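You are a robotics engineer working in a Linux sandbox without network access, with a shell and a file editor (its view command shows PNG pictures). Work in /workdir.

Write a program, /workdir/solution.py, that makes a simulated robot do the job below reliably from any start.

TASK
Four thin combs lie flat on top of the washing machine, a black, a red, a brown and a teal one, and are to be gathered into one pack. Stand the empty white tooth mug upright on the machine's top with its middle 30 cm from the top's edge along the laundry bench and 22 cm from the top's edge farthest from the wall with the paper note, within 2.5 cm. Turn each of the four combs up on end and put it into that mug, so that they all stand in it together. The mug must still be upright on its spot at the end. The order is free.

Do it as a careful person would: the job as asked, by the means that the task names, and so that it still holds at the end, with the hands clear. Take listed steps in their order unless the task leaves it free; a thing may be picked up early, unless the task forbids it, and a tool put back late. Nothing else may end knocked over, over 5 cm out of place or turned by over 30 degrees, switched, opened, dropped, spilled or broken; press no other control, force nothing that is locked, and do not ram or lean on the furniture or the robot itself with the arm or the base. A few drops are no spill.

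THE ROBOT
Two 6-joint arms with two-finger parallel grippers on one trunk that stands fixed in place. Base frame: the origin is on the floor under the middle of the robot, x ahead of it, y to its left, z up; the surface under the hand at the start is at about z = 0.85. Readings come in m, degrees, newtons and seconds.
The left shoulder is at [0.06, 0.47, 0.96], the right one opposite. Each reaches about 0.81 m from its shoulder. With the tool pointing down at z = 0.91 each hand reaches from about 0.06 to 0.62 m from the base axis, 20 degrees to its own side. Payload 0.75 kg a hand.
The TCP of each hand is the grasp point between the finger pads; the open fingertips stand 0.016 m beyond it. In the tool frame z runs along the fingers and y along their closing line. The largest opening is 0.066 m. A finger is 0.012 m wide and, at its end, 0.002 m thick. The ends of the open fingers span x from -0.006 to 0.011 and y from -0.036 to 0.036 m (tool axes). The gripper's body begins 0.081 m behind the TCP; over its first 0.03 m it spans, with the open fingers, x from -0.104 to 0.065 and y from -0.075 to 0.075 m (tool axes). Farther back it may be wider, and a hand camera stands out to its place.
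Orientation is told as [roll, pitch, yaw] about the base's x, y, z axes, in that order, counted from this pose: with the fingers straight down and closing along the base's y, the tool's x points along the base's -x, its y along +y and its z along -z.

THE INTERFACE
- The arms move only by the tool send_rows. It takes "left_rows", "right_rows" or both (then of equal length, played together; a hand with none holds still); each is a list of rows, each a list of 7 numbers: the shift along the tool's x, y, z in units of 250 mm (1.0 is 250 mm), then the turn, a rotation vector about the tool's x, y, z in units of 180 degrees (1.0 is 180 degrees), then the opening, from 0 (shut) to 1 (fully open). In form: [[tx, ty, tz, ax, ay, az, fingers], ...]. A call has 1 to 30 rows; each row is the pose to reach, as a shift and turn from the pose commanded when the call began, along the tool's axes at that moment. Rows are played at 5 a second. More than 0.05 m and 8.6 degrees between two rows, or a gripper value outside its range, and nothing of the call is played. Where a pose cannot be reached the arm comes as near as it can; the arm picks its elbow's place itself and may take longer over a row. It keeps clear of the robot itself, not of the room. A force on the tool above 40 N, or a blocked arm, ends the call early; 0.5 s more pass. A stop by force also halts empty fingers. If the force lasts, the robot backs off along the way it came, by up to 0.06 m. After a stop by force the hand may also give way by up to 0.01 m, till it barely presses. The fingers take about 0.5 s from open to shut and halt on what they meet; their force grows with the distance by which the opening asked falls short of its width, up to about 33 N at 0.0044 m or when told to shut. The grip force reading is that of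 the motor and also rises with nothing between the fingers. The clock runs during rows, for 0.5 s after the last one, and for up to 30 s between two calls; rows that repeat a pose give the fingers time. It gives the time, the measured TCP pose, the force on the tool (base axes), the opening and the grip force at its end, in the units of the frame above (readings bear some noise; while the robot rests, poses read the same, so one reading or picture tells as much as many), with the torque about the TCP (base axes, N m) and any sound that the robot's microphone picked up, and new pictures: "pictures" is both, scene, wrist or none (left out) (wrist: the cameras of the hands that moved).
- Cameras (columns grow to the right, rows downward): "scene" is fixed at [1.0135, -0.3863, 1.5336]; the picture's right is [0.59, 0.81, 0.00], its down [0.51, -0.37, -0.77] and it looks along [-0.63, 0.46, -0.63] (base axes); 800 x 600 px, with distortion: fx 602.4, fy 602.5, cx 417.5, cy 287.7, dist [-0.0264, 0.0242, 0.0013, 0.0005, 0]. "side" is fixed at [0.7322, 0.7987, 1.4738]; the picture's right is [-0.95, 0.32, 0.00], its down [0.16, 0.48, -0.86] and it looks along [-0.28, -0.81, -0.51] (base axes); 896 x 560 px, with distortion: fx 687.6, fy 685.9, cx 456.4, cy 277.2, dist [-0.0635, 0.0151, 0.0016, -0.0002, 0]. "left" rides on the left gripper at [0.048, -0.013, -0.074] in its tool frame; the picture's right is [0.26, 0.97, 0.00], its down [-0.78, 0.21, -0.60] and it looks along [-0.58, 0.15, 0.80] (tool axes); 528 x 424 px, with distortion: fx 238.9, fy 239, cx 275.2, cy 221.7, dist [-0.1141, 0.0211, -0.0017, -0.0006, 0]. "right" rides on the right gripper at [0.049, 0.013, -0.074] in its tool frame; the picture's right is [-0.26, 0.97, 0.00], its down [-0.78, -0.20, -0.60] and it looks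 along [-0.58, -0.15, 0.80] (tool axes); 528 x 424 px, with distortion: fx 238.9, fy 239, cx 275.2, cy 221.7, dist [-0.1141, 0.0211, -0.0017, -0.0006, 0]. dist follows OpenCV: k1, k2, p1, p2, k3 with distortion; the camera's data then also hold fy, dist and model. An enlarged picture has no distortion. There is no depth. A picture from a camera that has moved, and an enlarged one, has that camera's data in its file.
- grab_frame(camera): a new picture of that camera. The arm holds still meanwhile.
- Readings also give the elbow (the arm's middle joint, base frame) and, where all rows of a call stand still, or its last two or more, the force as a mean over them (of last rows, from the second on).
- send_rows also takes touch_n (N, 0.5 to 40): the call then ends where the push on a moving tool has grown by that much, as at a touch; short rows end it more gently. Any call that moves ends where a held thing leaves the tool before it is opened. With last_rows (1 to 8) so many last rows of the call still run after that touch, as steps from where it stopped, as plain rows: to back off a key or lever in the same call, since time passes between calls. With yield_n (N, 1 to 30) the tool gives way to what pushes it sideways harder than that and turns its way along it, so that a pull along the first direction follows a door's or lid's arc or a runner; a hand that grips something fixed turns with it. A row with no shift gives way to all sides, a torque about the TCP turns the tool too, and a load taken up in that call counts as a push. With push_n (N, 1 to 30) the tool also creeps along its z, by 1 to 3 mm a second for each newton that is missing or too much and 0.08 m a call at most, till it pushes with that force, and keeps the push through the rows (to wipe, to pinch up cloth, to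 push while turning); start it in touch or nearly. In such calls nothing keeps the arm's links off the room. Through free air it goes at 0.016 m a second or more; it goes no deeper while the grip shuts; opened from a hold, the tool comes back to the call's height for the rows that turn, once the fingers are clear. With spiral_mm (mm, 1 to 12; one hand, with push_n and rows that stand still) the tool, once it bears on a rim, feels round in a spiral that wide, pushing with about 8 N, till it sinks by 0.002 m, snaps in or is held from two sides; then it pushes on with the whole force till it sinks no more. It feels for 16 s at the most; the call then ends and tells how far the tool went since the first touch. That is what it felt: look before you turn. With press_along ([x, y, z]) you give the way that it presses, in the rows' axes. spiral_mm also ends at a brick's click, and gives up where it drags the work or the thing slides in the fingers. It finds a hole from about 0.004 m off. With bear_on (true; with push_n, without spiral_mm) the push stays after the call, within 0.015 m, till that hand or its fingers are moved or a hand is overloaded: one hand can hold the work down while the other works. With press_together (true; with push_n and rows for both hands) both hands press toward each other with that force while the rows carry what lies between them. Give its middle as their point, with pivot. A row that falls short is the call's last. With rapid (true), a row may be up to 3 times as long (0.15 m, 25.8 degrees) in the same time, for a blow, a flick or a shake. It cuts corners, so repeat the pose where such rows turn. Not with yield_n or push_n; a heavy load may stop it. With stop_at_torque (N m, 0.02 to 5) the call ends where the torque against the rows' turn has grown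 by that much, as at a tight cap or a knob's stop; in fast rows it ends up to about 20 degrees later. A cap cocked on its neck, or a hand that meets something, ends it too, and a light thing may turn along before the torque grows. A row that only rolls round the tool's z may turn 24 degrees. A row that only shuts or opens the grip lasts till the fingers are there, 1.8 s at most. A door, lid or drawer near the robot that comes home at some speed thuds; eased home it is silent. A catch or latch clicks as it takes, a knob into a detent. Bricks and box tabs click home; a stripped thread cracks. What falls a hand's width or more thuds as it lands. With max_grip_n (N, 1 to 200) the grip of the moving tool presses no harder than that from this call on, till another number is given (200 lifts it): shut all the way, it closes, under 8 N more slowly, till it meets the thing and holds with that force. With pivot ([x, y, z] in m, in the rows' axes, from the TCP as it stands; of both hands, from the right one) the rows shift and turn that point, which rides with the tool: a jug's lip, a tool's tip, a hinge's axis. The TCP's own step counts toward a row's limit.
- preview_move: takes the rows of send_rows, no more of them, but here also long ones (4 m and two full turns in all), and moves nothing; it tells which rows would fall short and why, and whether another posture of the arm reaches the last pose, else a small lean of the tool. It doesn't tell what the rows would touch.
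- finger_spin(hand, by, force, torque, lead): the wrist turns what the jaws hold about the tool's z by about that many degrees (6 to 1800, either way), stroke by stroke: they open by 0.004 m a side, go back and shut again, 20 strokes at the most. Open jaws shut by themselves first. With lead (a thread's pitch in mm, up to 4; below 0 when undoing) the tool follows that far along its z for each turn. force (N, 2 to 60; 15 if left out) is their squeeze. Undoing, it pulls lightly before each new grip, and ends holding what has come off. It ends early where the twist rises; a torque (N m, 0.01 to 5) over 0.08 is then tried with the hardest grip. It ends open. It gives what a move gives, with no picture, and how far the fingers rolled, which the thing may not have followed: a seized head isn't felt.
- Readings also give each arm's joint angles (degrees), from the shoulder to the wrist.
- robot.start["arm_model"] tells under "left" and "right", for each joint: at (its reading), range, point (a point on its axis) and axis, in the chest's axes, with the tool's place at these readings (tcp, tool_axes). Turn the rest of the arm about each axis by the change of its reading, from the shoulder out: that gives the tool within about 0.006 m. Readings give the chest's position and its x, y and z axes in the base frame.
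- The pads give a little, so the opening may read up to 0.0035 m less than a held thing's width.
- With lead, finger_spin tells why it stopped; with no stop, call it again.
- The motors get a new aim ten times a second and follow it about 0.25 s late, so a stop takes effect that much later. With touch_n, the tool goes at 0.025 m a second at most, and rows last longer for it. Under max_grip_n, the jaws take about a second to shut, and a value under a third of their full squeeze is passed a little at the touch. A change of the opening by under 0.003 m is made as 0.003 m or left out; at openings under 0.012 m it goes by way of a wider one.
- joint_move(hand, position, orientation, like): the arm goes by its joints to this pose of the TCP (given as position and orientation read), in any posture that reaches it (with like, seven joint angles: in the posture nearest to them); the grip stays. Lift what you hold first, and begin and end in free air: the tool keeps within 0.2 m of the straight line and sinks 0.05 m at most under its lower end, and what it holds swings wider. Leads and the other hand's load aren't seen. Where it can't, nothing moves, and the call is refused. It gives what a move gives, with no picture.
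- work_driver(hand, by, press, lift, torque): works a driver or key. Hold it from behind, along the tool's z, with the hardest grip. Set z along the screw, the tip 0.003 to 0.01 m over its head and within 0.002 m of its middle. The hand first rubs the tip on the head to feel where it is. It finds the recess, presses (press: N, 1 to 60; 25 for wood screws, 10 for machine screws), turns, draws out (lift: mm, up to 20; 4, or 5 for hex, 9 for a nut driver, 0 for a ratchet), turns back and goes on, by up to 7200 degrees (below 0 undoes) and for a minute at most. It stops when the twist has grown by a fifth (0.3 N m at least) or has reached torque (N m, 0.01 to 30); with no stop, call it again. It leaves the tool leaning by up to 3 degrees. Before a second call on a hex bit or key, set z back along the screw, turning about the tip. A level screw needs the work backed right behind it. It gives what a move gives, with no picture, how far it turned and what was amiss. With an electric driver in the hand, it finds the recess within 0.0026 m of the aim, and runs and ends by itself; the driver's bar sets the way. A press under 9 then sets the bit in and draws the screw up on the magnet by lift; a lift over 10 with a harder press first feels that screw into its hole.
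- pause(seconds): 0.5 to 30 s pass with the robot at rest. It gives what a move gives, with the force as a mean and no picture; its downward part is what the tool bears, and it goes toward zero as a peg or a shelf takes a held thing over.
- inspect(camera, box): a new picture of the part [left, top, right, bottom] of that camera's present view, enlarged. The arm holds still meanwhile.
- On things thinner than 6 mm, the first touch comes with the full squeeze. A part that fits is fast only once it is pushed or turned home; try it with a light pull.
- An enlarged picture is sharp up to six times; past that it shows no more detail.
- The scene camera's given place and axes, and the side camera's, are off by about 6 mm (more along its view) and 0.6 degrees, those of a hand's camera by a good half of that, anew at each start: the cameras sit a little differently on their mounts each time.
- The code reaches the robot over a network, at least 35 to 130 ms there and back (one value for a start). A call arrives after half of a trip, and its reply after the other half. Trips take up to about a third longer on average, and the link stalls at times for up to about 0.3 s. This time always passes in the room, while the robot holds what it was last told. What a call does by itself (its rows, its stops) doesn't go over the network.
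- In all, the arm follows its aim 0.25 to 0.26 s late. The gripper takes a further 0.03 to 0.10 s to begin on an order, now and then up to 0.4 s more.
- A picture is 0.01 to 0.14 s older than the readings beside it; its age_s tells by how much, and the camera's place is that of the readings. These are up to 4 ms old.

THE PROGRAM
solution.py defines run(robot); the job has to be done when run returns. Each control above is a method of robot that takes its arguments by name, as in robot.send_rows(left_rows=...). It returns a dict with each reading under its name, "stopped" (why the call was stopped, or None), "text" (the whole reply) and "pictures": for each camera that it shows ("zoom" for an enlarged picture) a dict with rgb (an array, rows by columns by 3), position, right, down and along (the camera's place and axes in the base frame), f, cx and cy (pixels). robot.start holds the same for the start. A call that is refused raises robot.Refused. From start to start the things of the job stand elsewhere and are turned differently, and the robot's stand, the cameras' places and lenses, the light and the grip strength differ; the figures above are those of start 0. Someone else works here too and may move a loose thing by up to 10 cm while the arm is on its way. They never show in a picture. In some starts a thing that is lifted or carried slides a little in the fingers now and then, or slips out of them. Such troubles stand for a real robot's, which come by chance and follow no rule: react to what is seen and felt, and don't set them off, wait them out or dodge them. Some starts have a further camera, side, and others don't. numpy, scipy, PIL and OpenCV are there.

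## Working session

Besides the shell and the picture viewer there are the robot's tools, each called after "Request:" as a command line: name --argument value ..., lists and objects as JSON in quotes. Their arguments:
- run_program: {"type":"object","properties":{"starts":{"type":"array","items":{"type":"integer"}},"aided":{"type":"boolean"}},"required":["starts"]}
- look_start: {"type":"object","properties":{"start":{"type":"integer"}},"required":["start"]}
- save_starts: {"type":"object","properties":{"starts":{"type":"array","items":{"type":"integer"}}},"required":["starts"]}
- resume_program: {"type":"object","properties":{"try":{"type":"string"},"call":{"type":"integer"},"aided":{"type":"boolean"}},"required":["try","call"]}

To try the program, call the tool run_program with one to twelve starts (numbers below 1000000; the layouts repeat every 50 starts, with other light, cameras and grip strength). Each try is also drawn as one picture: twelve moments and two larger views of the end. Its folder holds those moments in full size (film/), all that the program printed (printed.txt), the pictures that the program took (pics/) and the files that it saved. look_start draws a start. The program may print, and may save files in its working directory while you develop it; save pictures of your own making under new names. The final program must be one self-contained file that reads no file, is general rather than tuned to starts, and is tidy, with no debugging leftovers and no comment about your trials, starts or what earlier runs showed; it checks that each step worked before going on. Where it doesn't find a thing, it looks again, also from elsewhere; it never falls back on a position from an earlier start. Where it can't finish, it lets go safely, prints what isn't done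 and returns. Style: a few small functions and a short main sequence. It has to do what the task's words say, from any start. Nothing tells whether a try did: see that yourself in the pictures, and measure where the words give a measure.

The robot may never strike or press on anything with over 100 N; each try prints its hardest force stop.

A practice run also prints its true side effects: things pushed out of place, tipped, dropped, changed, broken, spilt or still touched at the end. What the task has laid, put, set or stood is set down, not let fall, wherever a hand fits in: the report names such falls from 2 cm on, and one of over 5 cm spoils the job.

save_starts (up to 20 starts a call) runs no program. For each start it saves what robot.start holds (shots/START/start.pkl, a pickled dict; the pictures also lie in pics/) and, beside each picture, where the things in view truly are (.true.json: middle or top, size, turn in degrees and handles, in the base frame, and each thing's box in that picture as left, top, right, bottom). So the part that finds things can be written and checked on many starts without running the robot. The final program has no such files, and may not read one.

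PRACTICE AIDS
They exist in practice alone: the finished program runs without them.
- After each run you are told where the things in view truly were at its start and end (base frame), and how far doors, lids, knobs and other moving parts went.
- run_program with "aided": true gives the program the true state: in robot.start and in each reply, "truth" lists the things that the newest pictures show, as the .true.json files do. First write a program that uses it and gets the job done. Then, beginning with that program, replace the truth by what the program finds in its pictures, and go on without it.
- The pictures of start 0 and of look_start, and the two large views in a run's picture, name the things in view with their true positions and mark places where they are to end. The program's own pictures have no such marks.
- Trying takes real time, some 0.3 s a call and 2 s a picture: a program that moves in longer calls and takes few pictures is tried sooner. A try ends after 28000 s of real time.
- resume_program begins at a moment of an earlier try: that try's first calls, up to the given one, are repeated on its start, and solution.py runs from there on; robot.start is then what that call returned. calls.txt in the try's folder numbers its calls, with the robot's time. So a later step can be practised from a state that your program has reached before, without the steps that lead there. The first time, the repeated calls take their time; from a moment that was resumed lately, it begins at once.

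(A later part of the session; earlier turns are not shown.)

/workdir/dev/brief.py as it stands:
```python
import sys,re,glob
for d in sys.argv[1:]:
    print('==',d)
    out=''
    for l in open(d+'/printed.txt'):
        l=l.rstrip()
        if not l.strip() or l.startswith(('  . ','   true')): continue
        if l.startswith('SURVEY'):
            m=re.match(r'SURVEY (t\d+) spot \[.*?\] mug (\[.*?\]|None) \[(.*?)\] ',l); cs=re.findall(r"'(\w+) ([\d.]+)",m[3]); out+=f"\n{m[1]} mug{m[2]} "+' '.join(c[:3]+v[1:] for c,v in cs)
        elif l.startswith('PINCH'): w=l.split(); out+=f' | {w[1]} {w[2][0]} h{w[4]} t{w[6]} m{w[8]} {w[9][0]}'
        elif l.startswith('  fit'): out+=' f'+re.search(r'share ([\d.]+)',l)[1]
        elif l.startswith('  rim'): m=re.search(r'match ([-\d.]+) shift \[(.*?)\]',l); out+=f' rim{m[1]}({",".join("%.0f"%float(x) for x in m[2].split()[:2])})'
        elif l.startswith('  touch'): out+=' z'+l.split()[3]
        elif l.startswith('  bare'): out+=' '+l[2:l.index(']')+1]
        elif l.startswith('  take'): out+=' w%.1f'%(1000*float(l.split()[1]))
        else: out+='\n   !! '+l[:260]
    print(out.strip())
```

```bash
cd /workdir/dev; python brief.py ../runs/016_start* | cut -c1-200
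```

```text
== ../runs/016_start21
t6 mug[-86.  13.] bla.99 red.97 bro.98 tea.99 rim0.90(0,4) rim0.65(2,-4) w5.9 z+3.9
t40 mug[6. 1.] red.96 bla.99 bro.99 tea.99 rim0.88(4,2) | brown r h0 t30 m31 d f1.00 f1.00 z+1.8 w32.9 f0.88 rim0.46(-0,2) rim0.68(1,-4)
t112 mug[6. 1.] bla.96 red.95 tea.99 | teal r h6 t30 m31 d f1.00 f1.00 z+3.1 w32.9 f0.86 rim0.48(0,2) rim0.75(1,-4)
t165 mug[6. 2.] bla.96 red.95 | red l h336 t25 m19 r f1.00 f1.00 z+6.7 w32.9
   !!   STOPPED time_s: 186.1 | left_position: [0.4259, 0.1613, 0.9044] | left_orientation: [-0.8, -25.1, -24.5] | left_ft_force: [3.1, -4.3, 1.5] | left_ft_torque: [0.34, 0.19, 0.04] | left_gripper_w
   !! Looking again, as the left arm did not get there: stopped in row 4 (left hand): the held thing left the tool; the commanded pose is now the measured one.
t193 mug[5. 2.] bla.96 red.95 | red l h336 t25 m9 r f1.00 f1.00 z+6.6 w32.9 z+2.1
t234 mug[7. 2.] bla.96 red.98 | red r h87 t30 m31 d f1.00 f1.00 z+2.6 w32.9 f0.88 rim0.47(-2,2) rim0.78(1,-4)
t287 mug[5. 1.] bla.96 | black l h285 t30 m3 r f1.00 f1.00 z+7.5 w32.9 z+4.3
t332 mug[6. 2.] bla.99 | black r h90 t30 m31 d f1.00 f1.00 z+2.5 w32.9 f0.84 rim0.45(0,0) rim0.79(2,-3)
t388 mug[7. 0.] 
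   !! The four combs stand in the mug on its spot.
== ../runs/016_start22
t6 mug[-141.   37.] bla.85 tea.98 red.97 bro.97 rim0.96(6,-13) rim0.71(-2,-1) w4.4 z+5.5
t41 mug[14. -5.] red.97 bla.85 tea.98 bro.96 rim0.97(5,-11) rim0.70(-2,-1) w4.8 z+2.8
t74 mug[3. 4.] tea.98 bla.85 bro.96 red.95 rim0.97(2,-14) | black l h3 t30 m31 d f1.00 f1.00 bare [11. 20.] z+2.0 w32.8 f0.88 rim0.57(1,0) rim0.85(-0,0)
t144 mug[4. 4.] tea.98 bro.96 red.95 | red l h261 t30 m31 d f1.00 f1.00 z+1.4 w32.8
   !!   STOPPED time_s: 166.6 | left_position: [0.497, 0.2011, 0.9006] | left_orientation: [-1.5, -28.8, -96.5] | left_ft_force: [-6.2, 2.8, -1.3] | left_ft_torque: [-0.08, -0.16, 0.11] | left_gripper
   !! Looking again, as the left arm did not get there: stopped in row 1 (left hand): the held thing left the tool; the commanded pose is now the measured one.
t174 mug[4. 4.] tea.98 bro.96 red.96 | brown l h0 t35 m27 d f1.00 f0.98 z+19.2
   !! Looking again, as the left fingers shut to 0 mm.
t199 mug[4. 4.] tea.98 bro.96 red.96 | red l h261 t30 m21 d f1.00 f1.00 z+1.2 w32.8 f0.92 rim0.66(-0,0) rim0.81(1,1)
t255 mug[6. 4.] tea.98 bro.96 | teal r h0 t30 m19 r f1.00 f1.00 z+2.9 w32.8
   !!   STOPPED time_s: 276.1 | left_position: [0.1637, 0.2491, 1.1193] | left_orientation: [-0.1, -15.0, -60.3] | left_ft_force: [0.8, 1.6, -0.5] | left_ft_torque: [-0.18, -0.08, 0.0] | left_gripper_
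   !! Looking again, as the right arm did not get there: stopped in row 4 (right hand): the held thing left the tool; the commanded pose is now the measured one.
t283 mug[6. 4.] bro.96 tea.98 | brown l h0 t35 m17 d f1.00 f1.00 z+2.2 w32.8 f0.89 rim0.37(3,10) rim0.78(0,2)
t336 mug[9. 9.] tea.98 | teal r h0 t30 m9 r f1.00 f1.00 z+2.8 w32.8 z+9.2
t380 mug[ 9. 10.] tea.98 | teal l h270 t30 m31 d f1.00 f1.00 z+1.3 w32.8 f0.93 rim0.52(-1,1) rim0.82(-0,2)
t438 mug[ 9. 10.] 
   !! The four combs stand in the mug on its spot.
== ../runs/016_start23
t6 mug[-113.   20.] tea.99 bla.96 red.91 bro.98 rim0.79(-4,-2) rim0.68(-3,-3) w5.0 z-0.1
t47 mug[ 6. -3.] tea.99 bla.96 red.94 bro.98 rim0.82(-10,-8) | teal r h354 t30 m31 d f1.00 f1.00 z-0.4 w32.8 f0.95 rim0.76(0,1) rim0.86(-2,6)
t117 mug[ 6. -1.] bla.96 red.92 bro.98 | brown r h15 t30 m31 d f1.00 f0.98 z-1.7 w33.0 f0.97 rim0.80(2,-1) rim0.76(-4,6)
t172 mug[ 6. -1.] bla.96 red.92 | black l h0 t30 m19 r f1.00 f1.00 z+2.7 w33.0 z-4.0
t220 mug[ 6. -1.] bla.97 red.92 | black r h90 t25 m26 d f1.00 f1.00 z-0.6 w32.8 f0.92 rim0.73(0,0) rim0.76(-2,6)
t280 mug[ 5. -1.] red.92 | red l h18 t30 m19 r f1.00 f1.00 z+2.8 w33.0 z-3.7
t328 mug[ 6. -1.] red.96 | red r h93 t30 m28 d f1.00 f1.00 z-0.3 w32.8 f0.87 rim0.52(2,0) rim0.80(-3,5)
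t387 mug[7. 0.] 
   !! The four combs stand in the mug on its spot.
== ../runs/016_start24
t6 mug[-141.   35.] bla.82 red.96 tea.99 bro.98 rim0.85(2,5) rim0.57(6,-4) w4.5 z+5.2
t41 mug[4. 5.] bla.83 tea.99 red.96 bro.98 rim0.96(4,13) | teal r h0 t30 m31 d f1.00 f1.00 z+4.6 w32.9 f0.92 rim0.58(-2,4) rim0.78(2,-12)
t111 mug[4. 3.] bla.82 red.96 bro.98 | brown r h0 t30 m31 d f1.00 f0.98 z+3.0 w32.9 f0.94 rim0.60(-3,2) rim0.65(4,-10)
t164 mug[4. 6.] bla.82 red.96 | black l h12 t30 m19 r f0.90 f1.00 z+6.4 w32.9
   !!   STOPPED time_s: 185.7 | left_position: [0.4733, 0.2515, 0.9045] | left_orientation: [0.2, -32.2, 8.2] | left_ft_force: [-4.9, 3.3, -2.1] | left_ft_torque: [-0.18, -0.22, -0.19] | left_gripper_
   !! Looking again, as the left arm did not get there: stopped in row 1 (left hand): the held thing left the tool; the commanded pose is now the measured one.
t193 mug[4. 6.] bla.79 red.96 | red l h357 t30 m19 r f1.00 f1.00 z+5.9 w32.9 z-5.9
t242 mug[4. 5.] bla.79 red.96 | red r h87 t30 m31 d f1.00 f0.97 z+3.9 w32.9
   !!   STOPPED time_s: 262.6 | left_position: [0.1676, 0.2525, 1.1157] | left_orientation: [0.9, -14.7, -60.3] | left_ft_force: [-0.7, -1.4, 1.2] | left_ft_torque: [0.02, -0.07, 0.05] | left_gripper_
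   !! Looking again, as the right arm did not get there: stopped in row 1 (right hand): the held thing left the tool; the commanded pose is now the measured one.
t270 mug[4. 6.] bla.79 red.97 | red r h87 t30 m21 d f1.00 f0.94 z+5.2 w32.9 f0.86 rim0.58(-2,4)
   !!   STOPPED time_s: 313.9 | left_position: [0.1676, 0.2528, 1.1155] | left_orientation: [0.8, -14.7, -60.2] | left_ft_force: [0.3, 0.2, -0.3] | left_ft_torque: [0.04, -0.02, 0.03] | left_gripper_w
   !! Looking again, as the right arm did not get there: stopped in row 3 (right hand): the force on the tool passed its limit at 40 N (the readings are from after the stop); the commanded pose is now
t355 mug[5. 8.] bla.90 | black l h12 t30 m9 r f0.99 f1.00 z+6.5 w32.9 z-5.6
t400 mug[4. 8.] bla.97 | black r h87 t30 m31 d f1.00 f0.99 z+4.8 w32.9 f0.82 rim0.47(0,1) rim0.75(2,-7)
t455 mug[ 3. 13.] 
   !! The four combs stand in the mug on its spot.
== ../runs/016_start25
t6 mug[-56. -47.] red.97 bla.96 bro.99 tea.00 rim0.79(-8,-0) rim0.45(-4,-2) w5.8 z+0.8
t42 mug[ 1. -3.] red.74 bla.96 bro.99 tea.00 rim0.78(-4,0) | brown r h0 t30 m31 d f1.00 f0.96 z+4.6 w32.9 f0.91 rim0.67(0,-0) rim0.75(-3,1)
t113 mug[1. 0.] red.71 bla.96 tea.00 | teal r h0 t30 m31 d f1.00 f1.00 z+7.3 w32.9 f0.90 rim0.64(0,-2) rim0.76(-2,0)
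t167 mug[ 2. -1.] red.71 bla.96 | black l h357 t30 m19 r f1.00 f1.00 z+2.0 w32.9 z+1.0
t212 mug[ 3. -2.] red.71 bla.98 | black r h120 t35 m30 d f1.00 f0.02
   !! Looking again, as the black comb is not where it was seen.
t230 mug[2. 1.] red.70 bla.98 | black r h123 t40 m19 d f1.00 f0.98 z+5.3 w32.8 f0.92 rim0.43(-0,-4) rim0.72(-3,0)
t286 mug[ 2. -1.] red.70 | red l h354 t30 m19 r f1.00 f1.00 z+2.6 w32.9 z-1.7
t332 mug[ 1. -2.] red.98 | red r h90 t30 m31 d f1.00 f0.98 z+6.8 w32.8 f0.90 rim0.57(0,-0) rim0.81(-2,2)
t388 mug[ 3. -2.] 
   !! The four combs stand in the mug on its spot.
== ../runs/016_start27
t6 mug[-163.    1.] bro.76 bla.95 tea.99 red.98 rim0.81(-22,4) rim0.62(4,-4) w4.7 z+2.4
t44 mug[4. 1.] bro.79 red.97 bla.95 tea.99 rim0.97(-23,8) | brown r h351 t30 m31 d f0.97 f0.98 z+1.2 w32.9 f0.90 rim0.57(-0,0) rim0.72(4,-6)
t114 mug[5. 3.] red.94 bla.95 tea.99 | teal r h12 t30 m31 d f1.00 f1.00 z+2.4 w32.9 f0.92 rim0.53(-0,-2) rim0.68(4,-7)
t169 mug[5. 4.] red.92 bla.95 | red l h351 t30 m19 r f0.97 f1.00 z+4.1 w32.9 z+7.8
t212 mug[6. 3.] bla.95 red.93 | red r h90 t30 m31 d f1.00 f0.99 z+1.5 w33.1 f0.89 rim0.49(-2,-1) rim0.71(6,-6)
t269 mug[5. 4.] bla.95 | black l h15 t30 m19 r f1.00 f1.00 z+3.7 w32.9 z+9.5
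t314 mug[5. 4.] bla.93 | black r h93 t30 m31 d f1.00 f0.99 z+2.0 w33.1 f0.85 rim0.46(-1,-4) rim0.74(3,-5)
t373 mug[2. 5.] 
   !! The four combs stand in the mug on its spot.
== ../runs/016_start29
t6 mug[-122.  -25.] bla.83 red.97 tea.99 bro.99 rim0.96(4,-22) rim0.56(-4,2) w6.0 z+2.9
t41 mug[10. -8.] bla.83 red.81 tea.99 bro.99 rim0.98(-0,-19) | teal r h3 t30 m31 d f0.98 f0.98 z+1.5 w32.7 f0.95 rim0.78(-2,1) rim0.83(2,0)
t113 mug[10. -7.] bro.99 red.78 bla.83 | brown r h0 t30 m31 d f0.98 f0.96 z-1.9 w32.7 f0.95 rim0.76(-0,1) rim0.88(0,-0)
t170 mug[11. -6.] red.79 bla.83 | black r h63 t40 m25 d f0.97 f0.97 z+2.2 w32.7 f0.92 rim0.69(-2,0) rim0.89(0,-0)
t225 mug[12. -7.] red.80 | red r h354 t50 m21 d f1.00 f1.00 z+3.1 w32.8 f0.83 rim0.40(-4,2) rim0.84(3,-0)
t283 mug[12. -7.] 
   !! The four combs stand in the mug on its spot.
== ../runs/016_start30
t6 mug[-120.   -1.] bla.93 red.96 bro.98 tea.99 rim1.02(6,14) rim0.53(-3,-2) w5.5 z+0.3
t43 mug[-2. -2.] red.92 bla.94 bro.98 tea.99 rim0.97(6,12) | teal r h0 t30 m31 d f1.00 f1.00 z-0.9 w33.0 f0.93 rim0.57(2,0) rim0.85(-1,-1)
t114 mug[-1.  1.] red.76 bla.94 bro.98 | brown r h0 t35 m30 d f1.00 f1.00 z-1.3 w32.9 f0.86 rim0.42(2,-4) rim0.88(-0,0)
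t171 mug[-2.  2.] red.76 bla.94 | black l h27 t30 m19 r f1.00 f1.00 z+7.3 w33.0 z+10.9
t218 mug[-2.  2.] red.76 bla.98 | black r h90 t30 m31 d f1.00 f1.00 z-0.7 w33.0 f0.90 rim0.54(2,-4) rim0.85(-2,0)
t278 mug[-2.  2.] red.76 | red r h12 t45 m14 d f1.00 f1.00 z-0.4 w33.0 f0.87 rim0.32(4,-4) rim0.87(-0,-0)
t334 mug[-2.  2.] 
   !! The four combs stand in the mug on its spot.
== ../runs/016_start31
t6 mug[-140.   36.] tea.96 bla.96 bro.96 red.98 rim0.98(4,-4) rim0.60(-0,0) w3.9 z+7.5
t41 mug[10. -6.] red.97 tea.96 bro.95 bla.96 rim0.98(-0,2) | teal r h12 t30 m31 d f1.00 f1.00 z+0.6 w32.9 f0.92 rim0.83(0,0) rim0.89(3,-2)
t111 mug[11. -6.] red.96 bro.96 bla.95 | brown r h0 t30 m31 d f1.00 f0.98 z+0.3 w32.9 f0.93 rim0.80(-1,0) rim0.80(4,-4)
t166 mug[12. -5.] red.96 bla.95 | red l h321 t30 m19 r f1.00 f0.20
   !! Looking again, as the red comb is not where it was seen.
t186 mug[12. -5.] red.98 bla.95 | black l h0 t30 m19 r f1.00 bare [18. 20.] f1.00 bare [17. 20.] z+5.8 w32.9 z+9.2
t226 mug[12. -5.] red.98 bla.97 | black r h87 t30 m31 d f1.00 f1.00 z+0.7 w32.7 f0.89 rim0.76(-0,2) rim0.76(2,-4)
t282 mug[12. -5.] red.98 | red l h321 t30 m19 r f1.00 f1.00 z+5.6 w32.9 z+2.8
t327 mug[12. -5.] red.97 | red r h90 t30 m31 d f1.00 f1.00 z+0.7 w32.9 f0.92 rim0.73(-0,0) rim0.81(4,-1)
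t385 mug[13. -4.] 
   !! The four combs stand in the mug on its spot.
== ../runs/016_start32
t6 mug[-109.   11.] bla.87 tea.99 bro.81 red.93 rim0.88(2,2) rim0.14(-12,4)
   !! Looking again, as the mug is not where it was seen.
t28 mug[-159.   34.] bla.87 bro.81 tea.99 red.94 rim0.97(1,-2) rim0.71(-2,-2) w6.4 z+1.1
t64 mug[ 9. -3.] bla.87 red.94 tea.99 bro.82 rim0.69(-1,2) | teal r h3 t30 m31 d f1.00 f1.00 z+0.8 w32.8
   !!   STOPPED time_s: 102.9 | left_position: [0.1684, 0.2535, 1.1184] | left_orientation: [0.1, -15.1, -60.0] | left_ft_force: [-0.4, -0.5, -1.8] | left_ft_torque: [-0.2, -0.21, 0.03] | left_gripper
   !! Looking again, as the right arm did not get there: stopped in row 4 (right hand): the held thing left the tool; the commanded pose is now the measured one.
t110 mug[ 9. -3.] bla.87 tea.99 red.94 bro.82 | brown r h6 t30 m31 d f1.00 f0.97 z-0.3 w32.8 f0.94 rim0.65(1,0) rim0.79(-2,2)
t166 mug[ 9. -2.] bla.87 tea.99 red.94 | teal r h3 t30 m21 d f1.00 f1.00 z+1.0 w32.8 f0.97 rim0.71(0,-0) rim0.79(-2,4)
t223 mug[10. -2.] bla.87 red.94 | red r h36 t50 m20 d f1.00 f1.00 z+2.9 w33.0
   !!   STOPPED time_s: 247.4 | left_position: [0.1684, 0.2541, 1.1185] | left_orientation: [0.0, -14.9, -60.0] | left_ft_force: [-0.7, 1.4, 0.2] | left_ft_torque: [0.0, 0.02, 0.0] | left_gripper_widt
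   !! Looking again, as the right arm did not get there: stopped in row 5 (right hand): the held thing left the tool; the commanded pose is now the measured one.
t254 mug[10. -2.] bla.87 red.94 | red r h36 t45 m26 d f1.00 f1.00 z+2.0 w33.0 f0.85 rim0.57(5,1) rim0.70(-4,2)
t310 mug[11. -1.] bla.87 | black l h6 t30 m19 r f1.00 f1.00 z+1.3 w33.0 z-7.3
t366 mug[12.  1.] bla.97 | black r h90 t30 m31 d f1.00 f1.00 z+1.5 w33.0 f0.88 rim0.72(0,-2) rim0.72(-3,2)
t425 mug[11.  0.] 
   !! The four combs stand in the mug on its spot.
```

```bash
cd /workdir/dev; n=$(grep -n "passed its limit" ../runs/016_start24/printed.txt | head -1 | cut -d: -f1); sed -n "$((n-16)),$((n+22))p" ../runs/016_start24/printed.txt | cut -c1-210 | grep -v "^  \. touch_down"; echo; n=$(grep -n "at +19.2" ../runs/016_start22/printed.txt | head -1 | cut -d: -f1); sed -n "$((n-9)),$((n+1))p" ../runs/016_start22/printed.txt | cut -c1-210; grep "match 0.37" ../runs/016_start22/printed.txt;  grep "match 0.32" ../runs/016_start30/printed.txt
```

```text
  fit pinch<stand_comb share 0.94 shift [-2.4  1.2  8.1] rot [ 1.7 -0.2 -0.4] pic 36
  . pinch<stand_comb r t281 [ 0.452 -0.064  0.897] e [ 1.4 -2.7  2. ] [ 0.4  0.  -0.1] F [-15.2, -11.6, 1.0] w 0.052 sl 42
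  touch pinch<stand_comb at +5.2 side [ 2.8 -0.6] z [14.2, 11.7, 9.9, 7.8, 5.5, 5.4, 5.2, 5.2] Fz [10.4, 11.2, 8.5]
  take 0.0329 32.5
  . pinch<stand_comb r t290 [ 0.455 -0.061  0.915] e [0.4 0.5 1.7] [ 0.3 -0.3  0. ] F [-1.2, -0.2, -9.6] w 0.0329 sl 44
  . turn_up<stand_comb r t292 [ 0.453 -0.064  1.072] e [-2.  -2.5  1.6] [ 0.3  0.  -0.2] F [-19.2, -13.5, -8.5] w 0.0327 sl 28
  . swing<turn_up<stand_comb r t296 [ 0.467 -0.056  1.111] e [ 2.1 -1.1  0.3] [-0.  -0.4 -0.3] F [12.7, 17.2, 3.2] w 0.0327 sl 26
  . swing<turn_up<stand_comb r t304 [ 0.464 -0.059  1.112] e [-0.7 -4.3  1.1] [-0.3 -0.  -1. ] F [12.2, 14.7, 1.5] w 0.0327 sl 26
  fit turn_up<stand_comb share 0.86 shift [10.3  7.8 -1.7] rot [0.1 7.  0.2] pic 37
  . settle<stand_comb r t306 [ 0.554 -0.002  1.114] e [ 0.5 -2.1 -1.3] [-0.5  0.2  0. ] F [-21.1, -23.7, -12.8] w 0.0327 sl 3
  rim sight_mug<stand_comb match 0.58 shift [-1.5  4.   0. ] pic 38
  . stand_comb r t308 [0.557 0.004 1.109] e [ 2.8 -1.   3.9] [ 0.1 -0.7  0.1] F [-18.5, -21.4, -8.9] w 0.0327 sl 2
  . stand_comb r t310 [0.561 0.007 1.058] e [-0.3 -1.1  0.2] [ 0.2  0.  -0.2] F [2.8, 2.3, 6.4] w 0.0327 sl 6
  . stand_comb r t311 [0.569 0.014 1.009] e [ 0.1  2.2 -0.5] [ 0.1 -0.4 -0.1] F [-22.9, -24.5, -7.1] w 0.0327 sl 6
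  STOPPED time_s: 313.9 | left_position: [0.1676, 0.2528, 1.1155] | left_orientation: [0.8, -14.7, -60.2] | left_ft_force: [0.3, 0.2, -0.3] | left_ft_torque: [0.04, -0.02, 0.03] | left_gripper_width: 0.0658 | l
Looking again, as the right arm did not get there: stopped in row 3 (right hand): the force on the tool passed its limit at 40 N (the readings are from after the stop); the commanded pose is now the measured on
  . park<park r t315 [0.566 0.013 1.039] e [ 0.7  0.6 -8.5] [-0.6  0.8  0.1] F [-17.5, -19.0, -6.8] w 0.0457 sl -5
  . park<park r t317 [ 0.541 -0.015  1.072] e [2.4 1.1 1.9] [ 0.2 -0.7 -0.1] F [23.1, 25.4, 9.5] w 0.0457 sl 17
  . swing<park<park r t324 [ 0.17  -0.249  1.12 ] e [ 0.3  1.4 -0.1] [-0.4 -0.   0.2] F [5.7, 9.8, 7.2] w 0.0657 sl 35
  . swing<hand_view<survey l t328 [0.371 0.154 1.135] e [-0.5 -2.7 -5.3] [ 0.8  0.1 -0.5] F [-14.0, 14.7, -14.7] w 0.0658 sl 23
  . swing<park<hand_view l t331 [0.171 0.249 1.117] e [ 0.5 -1.2 -3.5] [ 0.5 -0.4 -0.2] F [5.7, -8.8, 9.3] w 0.0658 sl 35
  . swing<hand_view<survey r t333 [ 0.372 -0.163  1.136] e [ 0.5  0.3 -4.3] [-0.5  0.5  0.3] F [-13.4, -15.0, -15.2] w 0.0657 sl 22
  . swing<park<hand_view r t336 [ 0.173 -0.25   1.12 ] e [ 3.5  0.1 -0.4] [ 0.  -0.1 -0.1] F [4.7, 8.5, 9.0] w 0.0657 sl 35
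  . swing<look_into_mug<survey r t347 [ 0.547 -0.01   1.108] e [ 1.2  0.9 -3.1] [-0.1  0.4 -0.2] F [-16.0, -18.4, -6.9] w 0.0657 sl 26
  rim sight_mug<note_foremost<look_into_mug match 0.91 shift [1.5 9.  0. ] pic 44
  . swing<park<park r t355 [ 0.17  -0.249  1.119] e [ 0.1  0.9 -0.6] [-0.1 -0.3  0.3] F [5.7, 10.5, 7.0] w 0.0657 sl 35
SURVEY t355 spot [ 0.572 -0.003] mug [5. 8.] ['black 0.90 0.508,0.269 12'] ['brown', 'red', 'teal'] pic 44
PINCH black left heading 12 tilt 30 merit 9 relay
  . swing<pinch<relay l t361 [0.41  0.246 1.068] e [ 2.  -1.3 -2.1] [ 0.5  0.  -0.3] F [-11.1, 9.1, -5.8] w 0.0517 sl 51
  . pinch<relay l t363 [0.409 0.248 0.947] e [ 1.3  0.  -0.3] [ 0.1 -0.1  0.3] F [2.8, -2.0, 7.7] w 0.0517 sl 39
  fit pinch<relay share 0.99 shift [23.6 -8.2  0.7] rot [-0.1 -3.  -3.6] pic 45
  . pinch<relay l t365 [0.45  0.249 0.895] e [ 1.5  0.7 -1.9] [0.2 0.1 0.4] F [-11.9, 9.5, 2.6] w 0.0517 sl 31
  fit pinch<relay share 1.00 shift [ 0.2 -1.   5.4] rot [ 0.6  0.5 -0.6] pic 46
  . pinch<relay l t367 [0.469 0.252 0.886] e [ 1.2  1.1 -1.5] [-0.  -0.1  0.1] F [-12.7, 7.8, 2.0] w 0.0517 sl 30
  touch pinch<relay at +6.5 side [3.5 2.2] z [13.8, 9.3, 7.5, 6.7, 6.6, 6.5] Fz [7.5, 12.4, 8.1]
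  take 0.0329 33.5
  . pinch<relay l t374 [0.472 0.255 0.903] e [ 0.4  1.2 -3.3] [0.2 0.5 0.1] F [-0.8, 0.2, -11.1] w 0.0329 sl 32

SURVEY t174 spot [0.527 0.007] mug [4. 4.] ['teal 0.98 0.471,-0.111 0', 'brown 0.96 0.449,-0.057 0', 'red 0.96 0.485,0.160 81'] ['black'] pic 22
PINCH brown left heading 0 tilt 35 merit 27 direct
  . swing<pinch<stand_comb l t180 [ 0.327 -0.017  1.073] e [0.7 2.1 3.1] [ 0.4 -1.1  0.5] F [-6.7, 22.9, -8.2] w 0.052 sl 17
  . pinch<stand_comb l t183 [ 0.338 -0.059  0.947] e [ 0.3 -2.4  4.3] [-0.  -1.3 -0.1] F [-8.2, 21.9, -2.7] w 0.052 sl 23
  fit pinch<stand_comb share 1.00 shift [  1.7 -13.9   4. ] rot [-1.1 -1.2  0.2] pic 23
  . pinch<stand_comb l t184 [ 0.366 -0.071  0.908] e [ 0.6 -2.2  6.1] [ 0.1 -1.1 -0.2] F [-9.2, 23.8, 0.1] w 0.052 sl 19
  fit pinch<stand_comb share 0.98 shift [ 0.5 -1.8  2.3] rot [-0.2 -0.  -0.1] pic 24
  . pinch<stand_comb l t186 [ 0.391 -0.072  0.898] e [ 2.  -1.9  5.5] [ 0.2 -1.4  0.1] F [-10.1, 25.0, -0.7] w 0.052 sl 15
  . touch_down<pinch<stand_comb l t187 [ 0.392 -0.073  0.895] e [ 3.  -3.3 10.3] [-0.4 -1.5 -0.2] F [9.7, -27.0, -1.1] w 0.052 sl 16
  touch pinch<stand_comb at +19.2 side [ 2.7 -2.9] z [24.3, 20.6, 19.8, 19.9, 19.2] Fz [-0.2, -1.2, -0.7]
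Looking again, as the left fingers shut to 0 mm.
  rim sight_mug<stand_comb match 0.37 shift [3.  9.5 0. ] pic 42
  rim sight_mug<stand_comb match 0.32 shift [ 4. -4.  0.] pic 38
```

```bash
cd /workdir && ls dev runs && cat dev/build.sh && wc -l dev/p_*.py && cat dev/p_motion.py
```

```text
dev:
brief.py
build.sh
camerr.py
cols.pkl
comb.npz
corner.npy
dbg.py
e1.py
e2.py
e3.py
e4.py
e5.py
e6.py
exp_base.py
exp_util.py
geo.py
kin.py
lib.py
mont.py
p_motion.py
p_task.py
p_vision.py
plot.py
rect.py
show.py
stats.py
summ.py
t_back.py
t_bare.py
t_bare2.py
t_col.py
t_col2.py
t_comb.py
t_corner.py
t_corner2.py
t_fit.py
t_fit2.py
t_fit3.py
t_fit4.py
t_full.py
t_hand.py
t_lag.py
t_lag2.py
t_lag3.py
t_margin.py
t_mug.py
t_mug2.py
t_plan.py
t_rim.py
t_rim2.py
t_rim3.py
t_rim4.py
t_slide.py
t_stuck.py
t_wrist.py
verdict.py

runs:
002_start1
005_start0
006_start0
007_start0
007_start10
007_start5
008_start0
009_start0
010_start1
010_start2
010_start4
010_start6
011_start11
011_start12
011_start26
011_start28
011_start3
011_start7
011_start8
011_start9
012_start3
012_start7
012_start9
013_start13
013_start14
013_start15
013_start16
013_start17
013_start18
013_start19
013_start20
014_start14
014_start15
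014_start16
014_start19
015_start13
015_start16
015_start17
016_start21
016_start22
016_start23
016_start24
016_start25
016_start27
016_start29
016_start30
016_start31
016_start32
cd /workdir/dev; cat p_motion.py p_vision.py p_task.py > ../solution.py; [ "$1" = dbg ] && cat dbg.py >> ../solution.py; python -c "import ast;ast.parse(open('/workdir/solution.py').read())"; wc -l ../solution.py
  200 dev/p_motion.py
  361 dev/p_task.py
  270 dev/p_vision.py
  831 total
"""Stand the tooth mug on its spot on the washing machine and put the four combs into it."""
from collections import namedtuple
from itertools import product

import cv2
import numpy as np
from scipy.optimize import least_squares
from scipy.spatial.transform import Rotation

UP = np.array([0.0, 0.0, 1.0])
TOOL_DOWN = np.diag([-1.0, 1.0, -1.0])
TOOL_AHEAD = np.array([[0.0, 0.0, 1.0], [0.0, 1.0, 0.0], [-1.0, 0.0, 0.0]])
MAX_OPENING = 0.066
SAFE_Z = 1.07


class Setback(Exception):
    """A step did not work; the job goes on from a fresh look."""


def turned(rotvec):
    return cv2.Rodrigues(np.asarray(rotvec, float))[0]


def euler(axes, *angles):
    """Turns in degrees about the named axes, each carried along by the ones before."""
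    matrix = np.eye(3)
    for axis, angle in zip(axes, angles):
        matrix = matrix @ turned(np.eye(3)["xyz".index(axis)] * np.radians(angle))
    return matrix


def rotvec(matrix):
    return Rotation.from_matrix(matrix).as_rotvec()


def along(heading):
    return euler("z", heading)[:, 0]


def bearing(vector):
    return np.degrees(np.arctan2(vector[1], vector[0]))


def gap(a, b):
    """Distance seen from above."""
    return np.linalg.norm((a - b)[..., :2], axis=-1)


def tool_axes(heading, tilt, rolled=False):
    """Fingers swung from straight down by tilt toward heading; rolled puts the camera on top."""
    return euler("zy", heading, -tilt) @ TOOL_DOWN @ euler("z", 180 * rolled)


def between(a, b, t):
    """The pose at this share of the straight way from pose a to pose b."""
    return a[0] + t * (b[0] - a[0]), a[1] @ turned(t * rotvec(a[1].T @ b[1]))


# ---------------------------------------------------------------- moving

class Arm:
    """One arm, moved by its joints with their friction lag fed forward."""

    def __init__(self, robot, hand):
        self.robot, self.hand = robot, hand
        self.side = 1 if hand == "left" else -1
        model = robot.start["arm_model"][hand]
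        points = np.array(model["point"] + [model["tcp"]])[[1, 3, 5, 7]]
        self.shoulder = points[0] + robot.start["chest position"]
        self.links = np.linalg.norm(np.diff(points, axis=0), axis=1)
        self.lag = np.array([[-0.12, -1.6, -0.57, -0.15, -0.35, -0.2], [0.12, -0.73, 0.41, 0.15, 0.25, 0.2]])
        self.opening, self.trail = MAX_OPENING, []
        self.read(robot.start)
        self.command = self.p, self.R

    def read(self, reply):
        self.p = np.array(reply[self.hand + "_position"])
        self.R = euler("zyx", *reply[self.hand + "_orientation"][::-1]) @ TOOL_DOWN
        self.width = reply[self.hand + "_gripper_width"]
        self.q = self.joints(self.p, self.R)

    def joints(self, p, R):
        """Azimuth, upper arm's elevation, elbow's bend and the three wrist angles."""
        upper, fore, hand = self.links
        wrist = p - hand * R[:, 2] - self.shoulder
        far = min(np.linalg.norm(wrist), upper + fore - 1e-4)
        rise = np.degrees(np.arctan2(wrist[2], np.hypot(*wrist[:2]))
                          + np.arccos((far ** 2 + upper ** 2 - fore ** 2) / (2 * far * upper)))
        bend = np.degrees(np.arccos((far ** 2 - upper ** 2 - fore ** 2) / (2 * upper * fore)))
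        rest = euler("zy", bearing(wrist), bend - rise).T @ R @ TOOL_AHEAD.T
        hand = np.arctan2(rest[1, 0], -rest[2, 0]), np.arccos(rest[0, 0]), np.arctan2(rest[0, 1], rest[0, 2])
        return np.r_[bearing(wrist), rise, bend, np.degrees(hand)]

    def pose(self, q):
        upper, fore = euler("zy", q[0], -q[1]), euler("zy", q[0], q[2] - q[1])
        R = fore @ euler("xyx", *q[3:]) @ TOOL_AHEAD
        return self.shoulder + np.c_[upper[:, 0], fore[:, 0], R[:, 2]] @ self.links, R

    def slack(self, p, R):
        """Degrees that the pose lies inside the joints' comfortable range."""
        q = self.joints(p, R)
        return min(q[2] - 16, 140 - q[2], 130 - abs(q[3]), q[4] - 8, 122 - q[4], 172 - abs(q[5]))

    def above(self, p, R, height=SAFE_Z):
        """The place at this height over p, or as near to it as the arm comfortably gets."""
        outward = along(bearing(p - R[:, 2] * self.links[2] - self.shoulder))
        places = [np.r_[p[:2], height] + shift * outward for shift in sorted(np.arange(-0.14, 0.1, 0.02), key=abs)]
        return max(places, key=lambda place: min(self.slack(place, R), 8))

    def play(self, poses, opening):
        p0, R0 = self.command
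        rows = [[*map(float, R0.T @ (p - p0) / 0.25), *map(float, rotvec(R0.T @ R) / np.pi),
                 float(opening / MAX_OPENING)] for p, R in poses]
        reply = self.robot.send_rows(**{self.hand + "_rows": rows}, pictures="none")
        self.read(reply)
        self.opening, self.command = opening, poses[-1]
        astray = (np.linalg.norm(self.p - self.command[0]) > 0.04
                  or np.linalg.norm(rotvec(self.R.T @ self.command[1])) > 0.12)
        if reply["stopped"] or astray:
            self.command = self.p, self.R
            raise Setback(f"the {self.hand} arm did not get there: {reply['stopped'] or 'it fell short'}")

    def sag(self, q, rising):
        """The part of the joints' lag that grows with the weight on the shoulder and on the forearm's roll."""
        p, R = self.pose(q)
        weight = p - 0.1 * R[:, 2] - self.shoulder
        twist = np.cross(R[:, 2], UP) @ euler("zy", q[0], q[2] - q[1])[:, 0]
        return np.array([0, weight @ along(q[0]) * (4.8 if rising else 1.9), 0, 0.66 * twist, 0, 0])

    def move(self, p, R, step=0.015, opening=None, straight=True):
        """Go to a pose, straight or joint by joint, in rows of this step."""
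        def on_way(t):
            if straight:
                return self.joints(*between((self.p, self.R), (p, R), t))
            return self.q + t * (self.joints(p, R) - self.q)

        fine = [self.pose(on_way(t)) for t in np.linspace(0, 1, 17)]
        count = max(max(np.linalg.norm(b[0] - a[0]) / step, np.linalg.norm(rotvec(a[1].T @ b[1])) / 0.1)
                    for a, b in zip(fine, fine[1:]))
        path = np.array([on_way(t) for t in np.linspace(0, 1, int(16 * count) + 2)])
        rate = np.gradient(path, axis=0) * (len(path) - 1)
        way = (rate > 0).astype(int)
        lag = self.lag[way, range(6)] + [self.sag(q, rising) for q, rising in zip(path, way[:, 1])]
        aims = path + np.where(abs(rate) > 0.04, lag, self.joints(*self.command) - self.q)
        if self.trail:
            self.trail.append((self.p, self.R, straight))
        for first in range(0, len(aims), 30):
            self.play([self.pose(q) for q in aims[first:first + 30]], self.opening if opening is None else opening)
        self.lag[way[-1], range(6)] += 0.25 * np.clip(path[-1] - self.q, -0.8, 0.8) * (abs(rate[-1]) > 0.5)

    def swing(self, p, R, opening=None):
        """A long move through free air."""
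        self.move(p, R, 0.03, opening, straight=False)

    def settle(self, p, R):
        """Go straight to a pose, and make up for what is missing of it."""
        for _ in range(3):
            self.move(p, R)
            if np.linalg.norm(self.p - p) < 0.003:
                return

    def touch_down(self, p, R, doubt=0.014):
        """Come down on p from above, and end bearing lightly on whatever holds the hand up near it."""
        self.move(p + doubt * UP, R)
        heights = []
        while (len(heights) < 3 or heights[-3] - heights[-1] > 0.0014) and self.p[2] > p[2] - 0.018:
            self.play([(self.command[0] - 0.0025 * UP, self.command[1])], self.opening)
            heights.append(self.p[2])
        self.play([(self.command[0] + 0.003 * UP, self.command[1])], self.opening)

    def take(self, thinnest, thickest):
        """Shut the fingers, and from then on remember the way back."""
        self.trail = [(self.p, self.R, True)]
        self.play([self.command] * 3, 0)
        if not thinnest < self.width < thickest:
            raise Setback(f"the {self.hand} fingers shut to {1000 * self.width:.0f} mm")

    def release(self, opening):
        self.play([self.command] * 3, opening)
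        self.trail = []

    def park(self):
        """Put back what is still held, rise, and get out of the cameras' way."""
        way_back, self.trail = self.trail, []
        if way_back and self.width > 0.001:
            for p, R, straight in way_back[::-1]:
                if gap(p, way_back[0][0]) > 0.005 or p[2] > way_back[0][0][2] + 0.01:
                    self.move(p, R, straight=straight)
            self.touch_down(*way_back[0][:2])
            self.release(min(self.width + 0.02, MAX_OPENING))
        rest = np.array([0.17, 0.25 * self.side, 1.12])
        if self.p[2] < SAFE_Z - 0.02:
            self.move(self.p + 0.03 * UP, self.R)
            self.move(self.above(self.p, self.R), self.R)
        if np.linalg.norm(self.p - rest) > 0.03:
            self.swing(rest, tool_axes(-60 * self.side, 15), MAX_OPENING)

    def look(self, around):
        return View(self.robot.grab_frame(camera=self.hand)["pictures"][self.hand], around)
```

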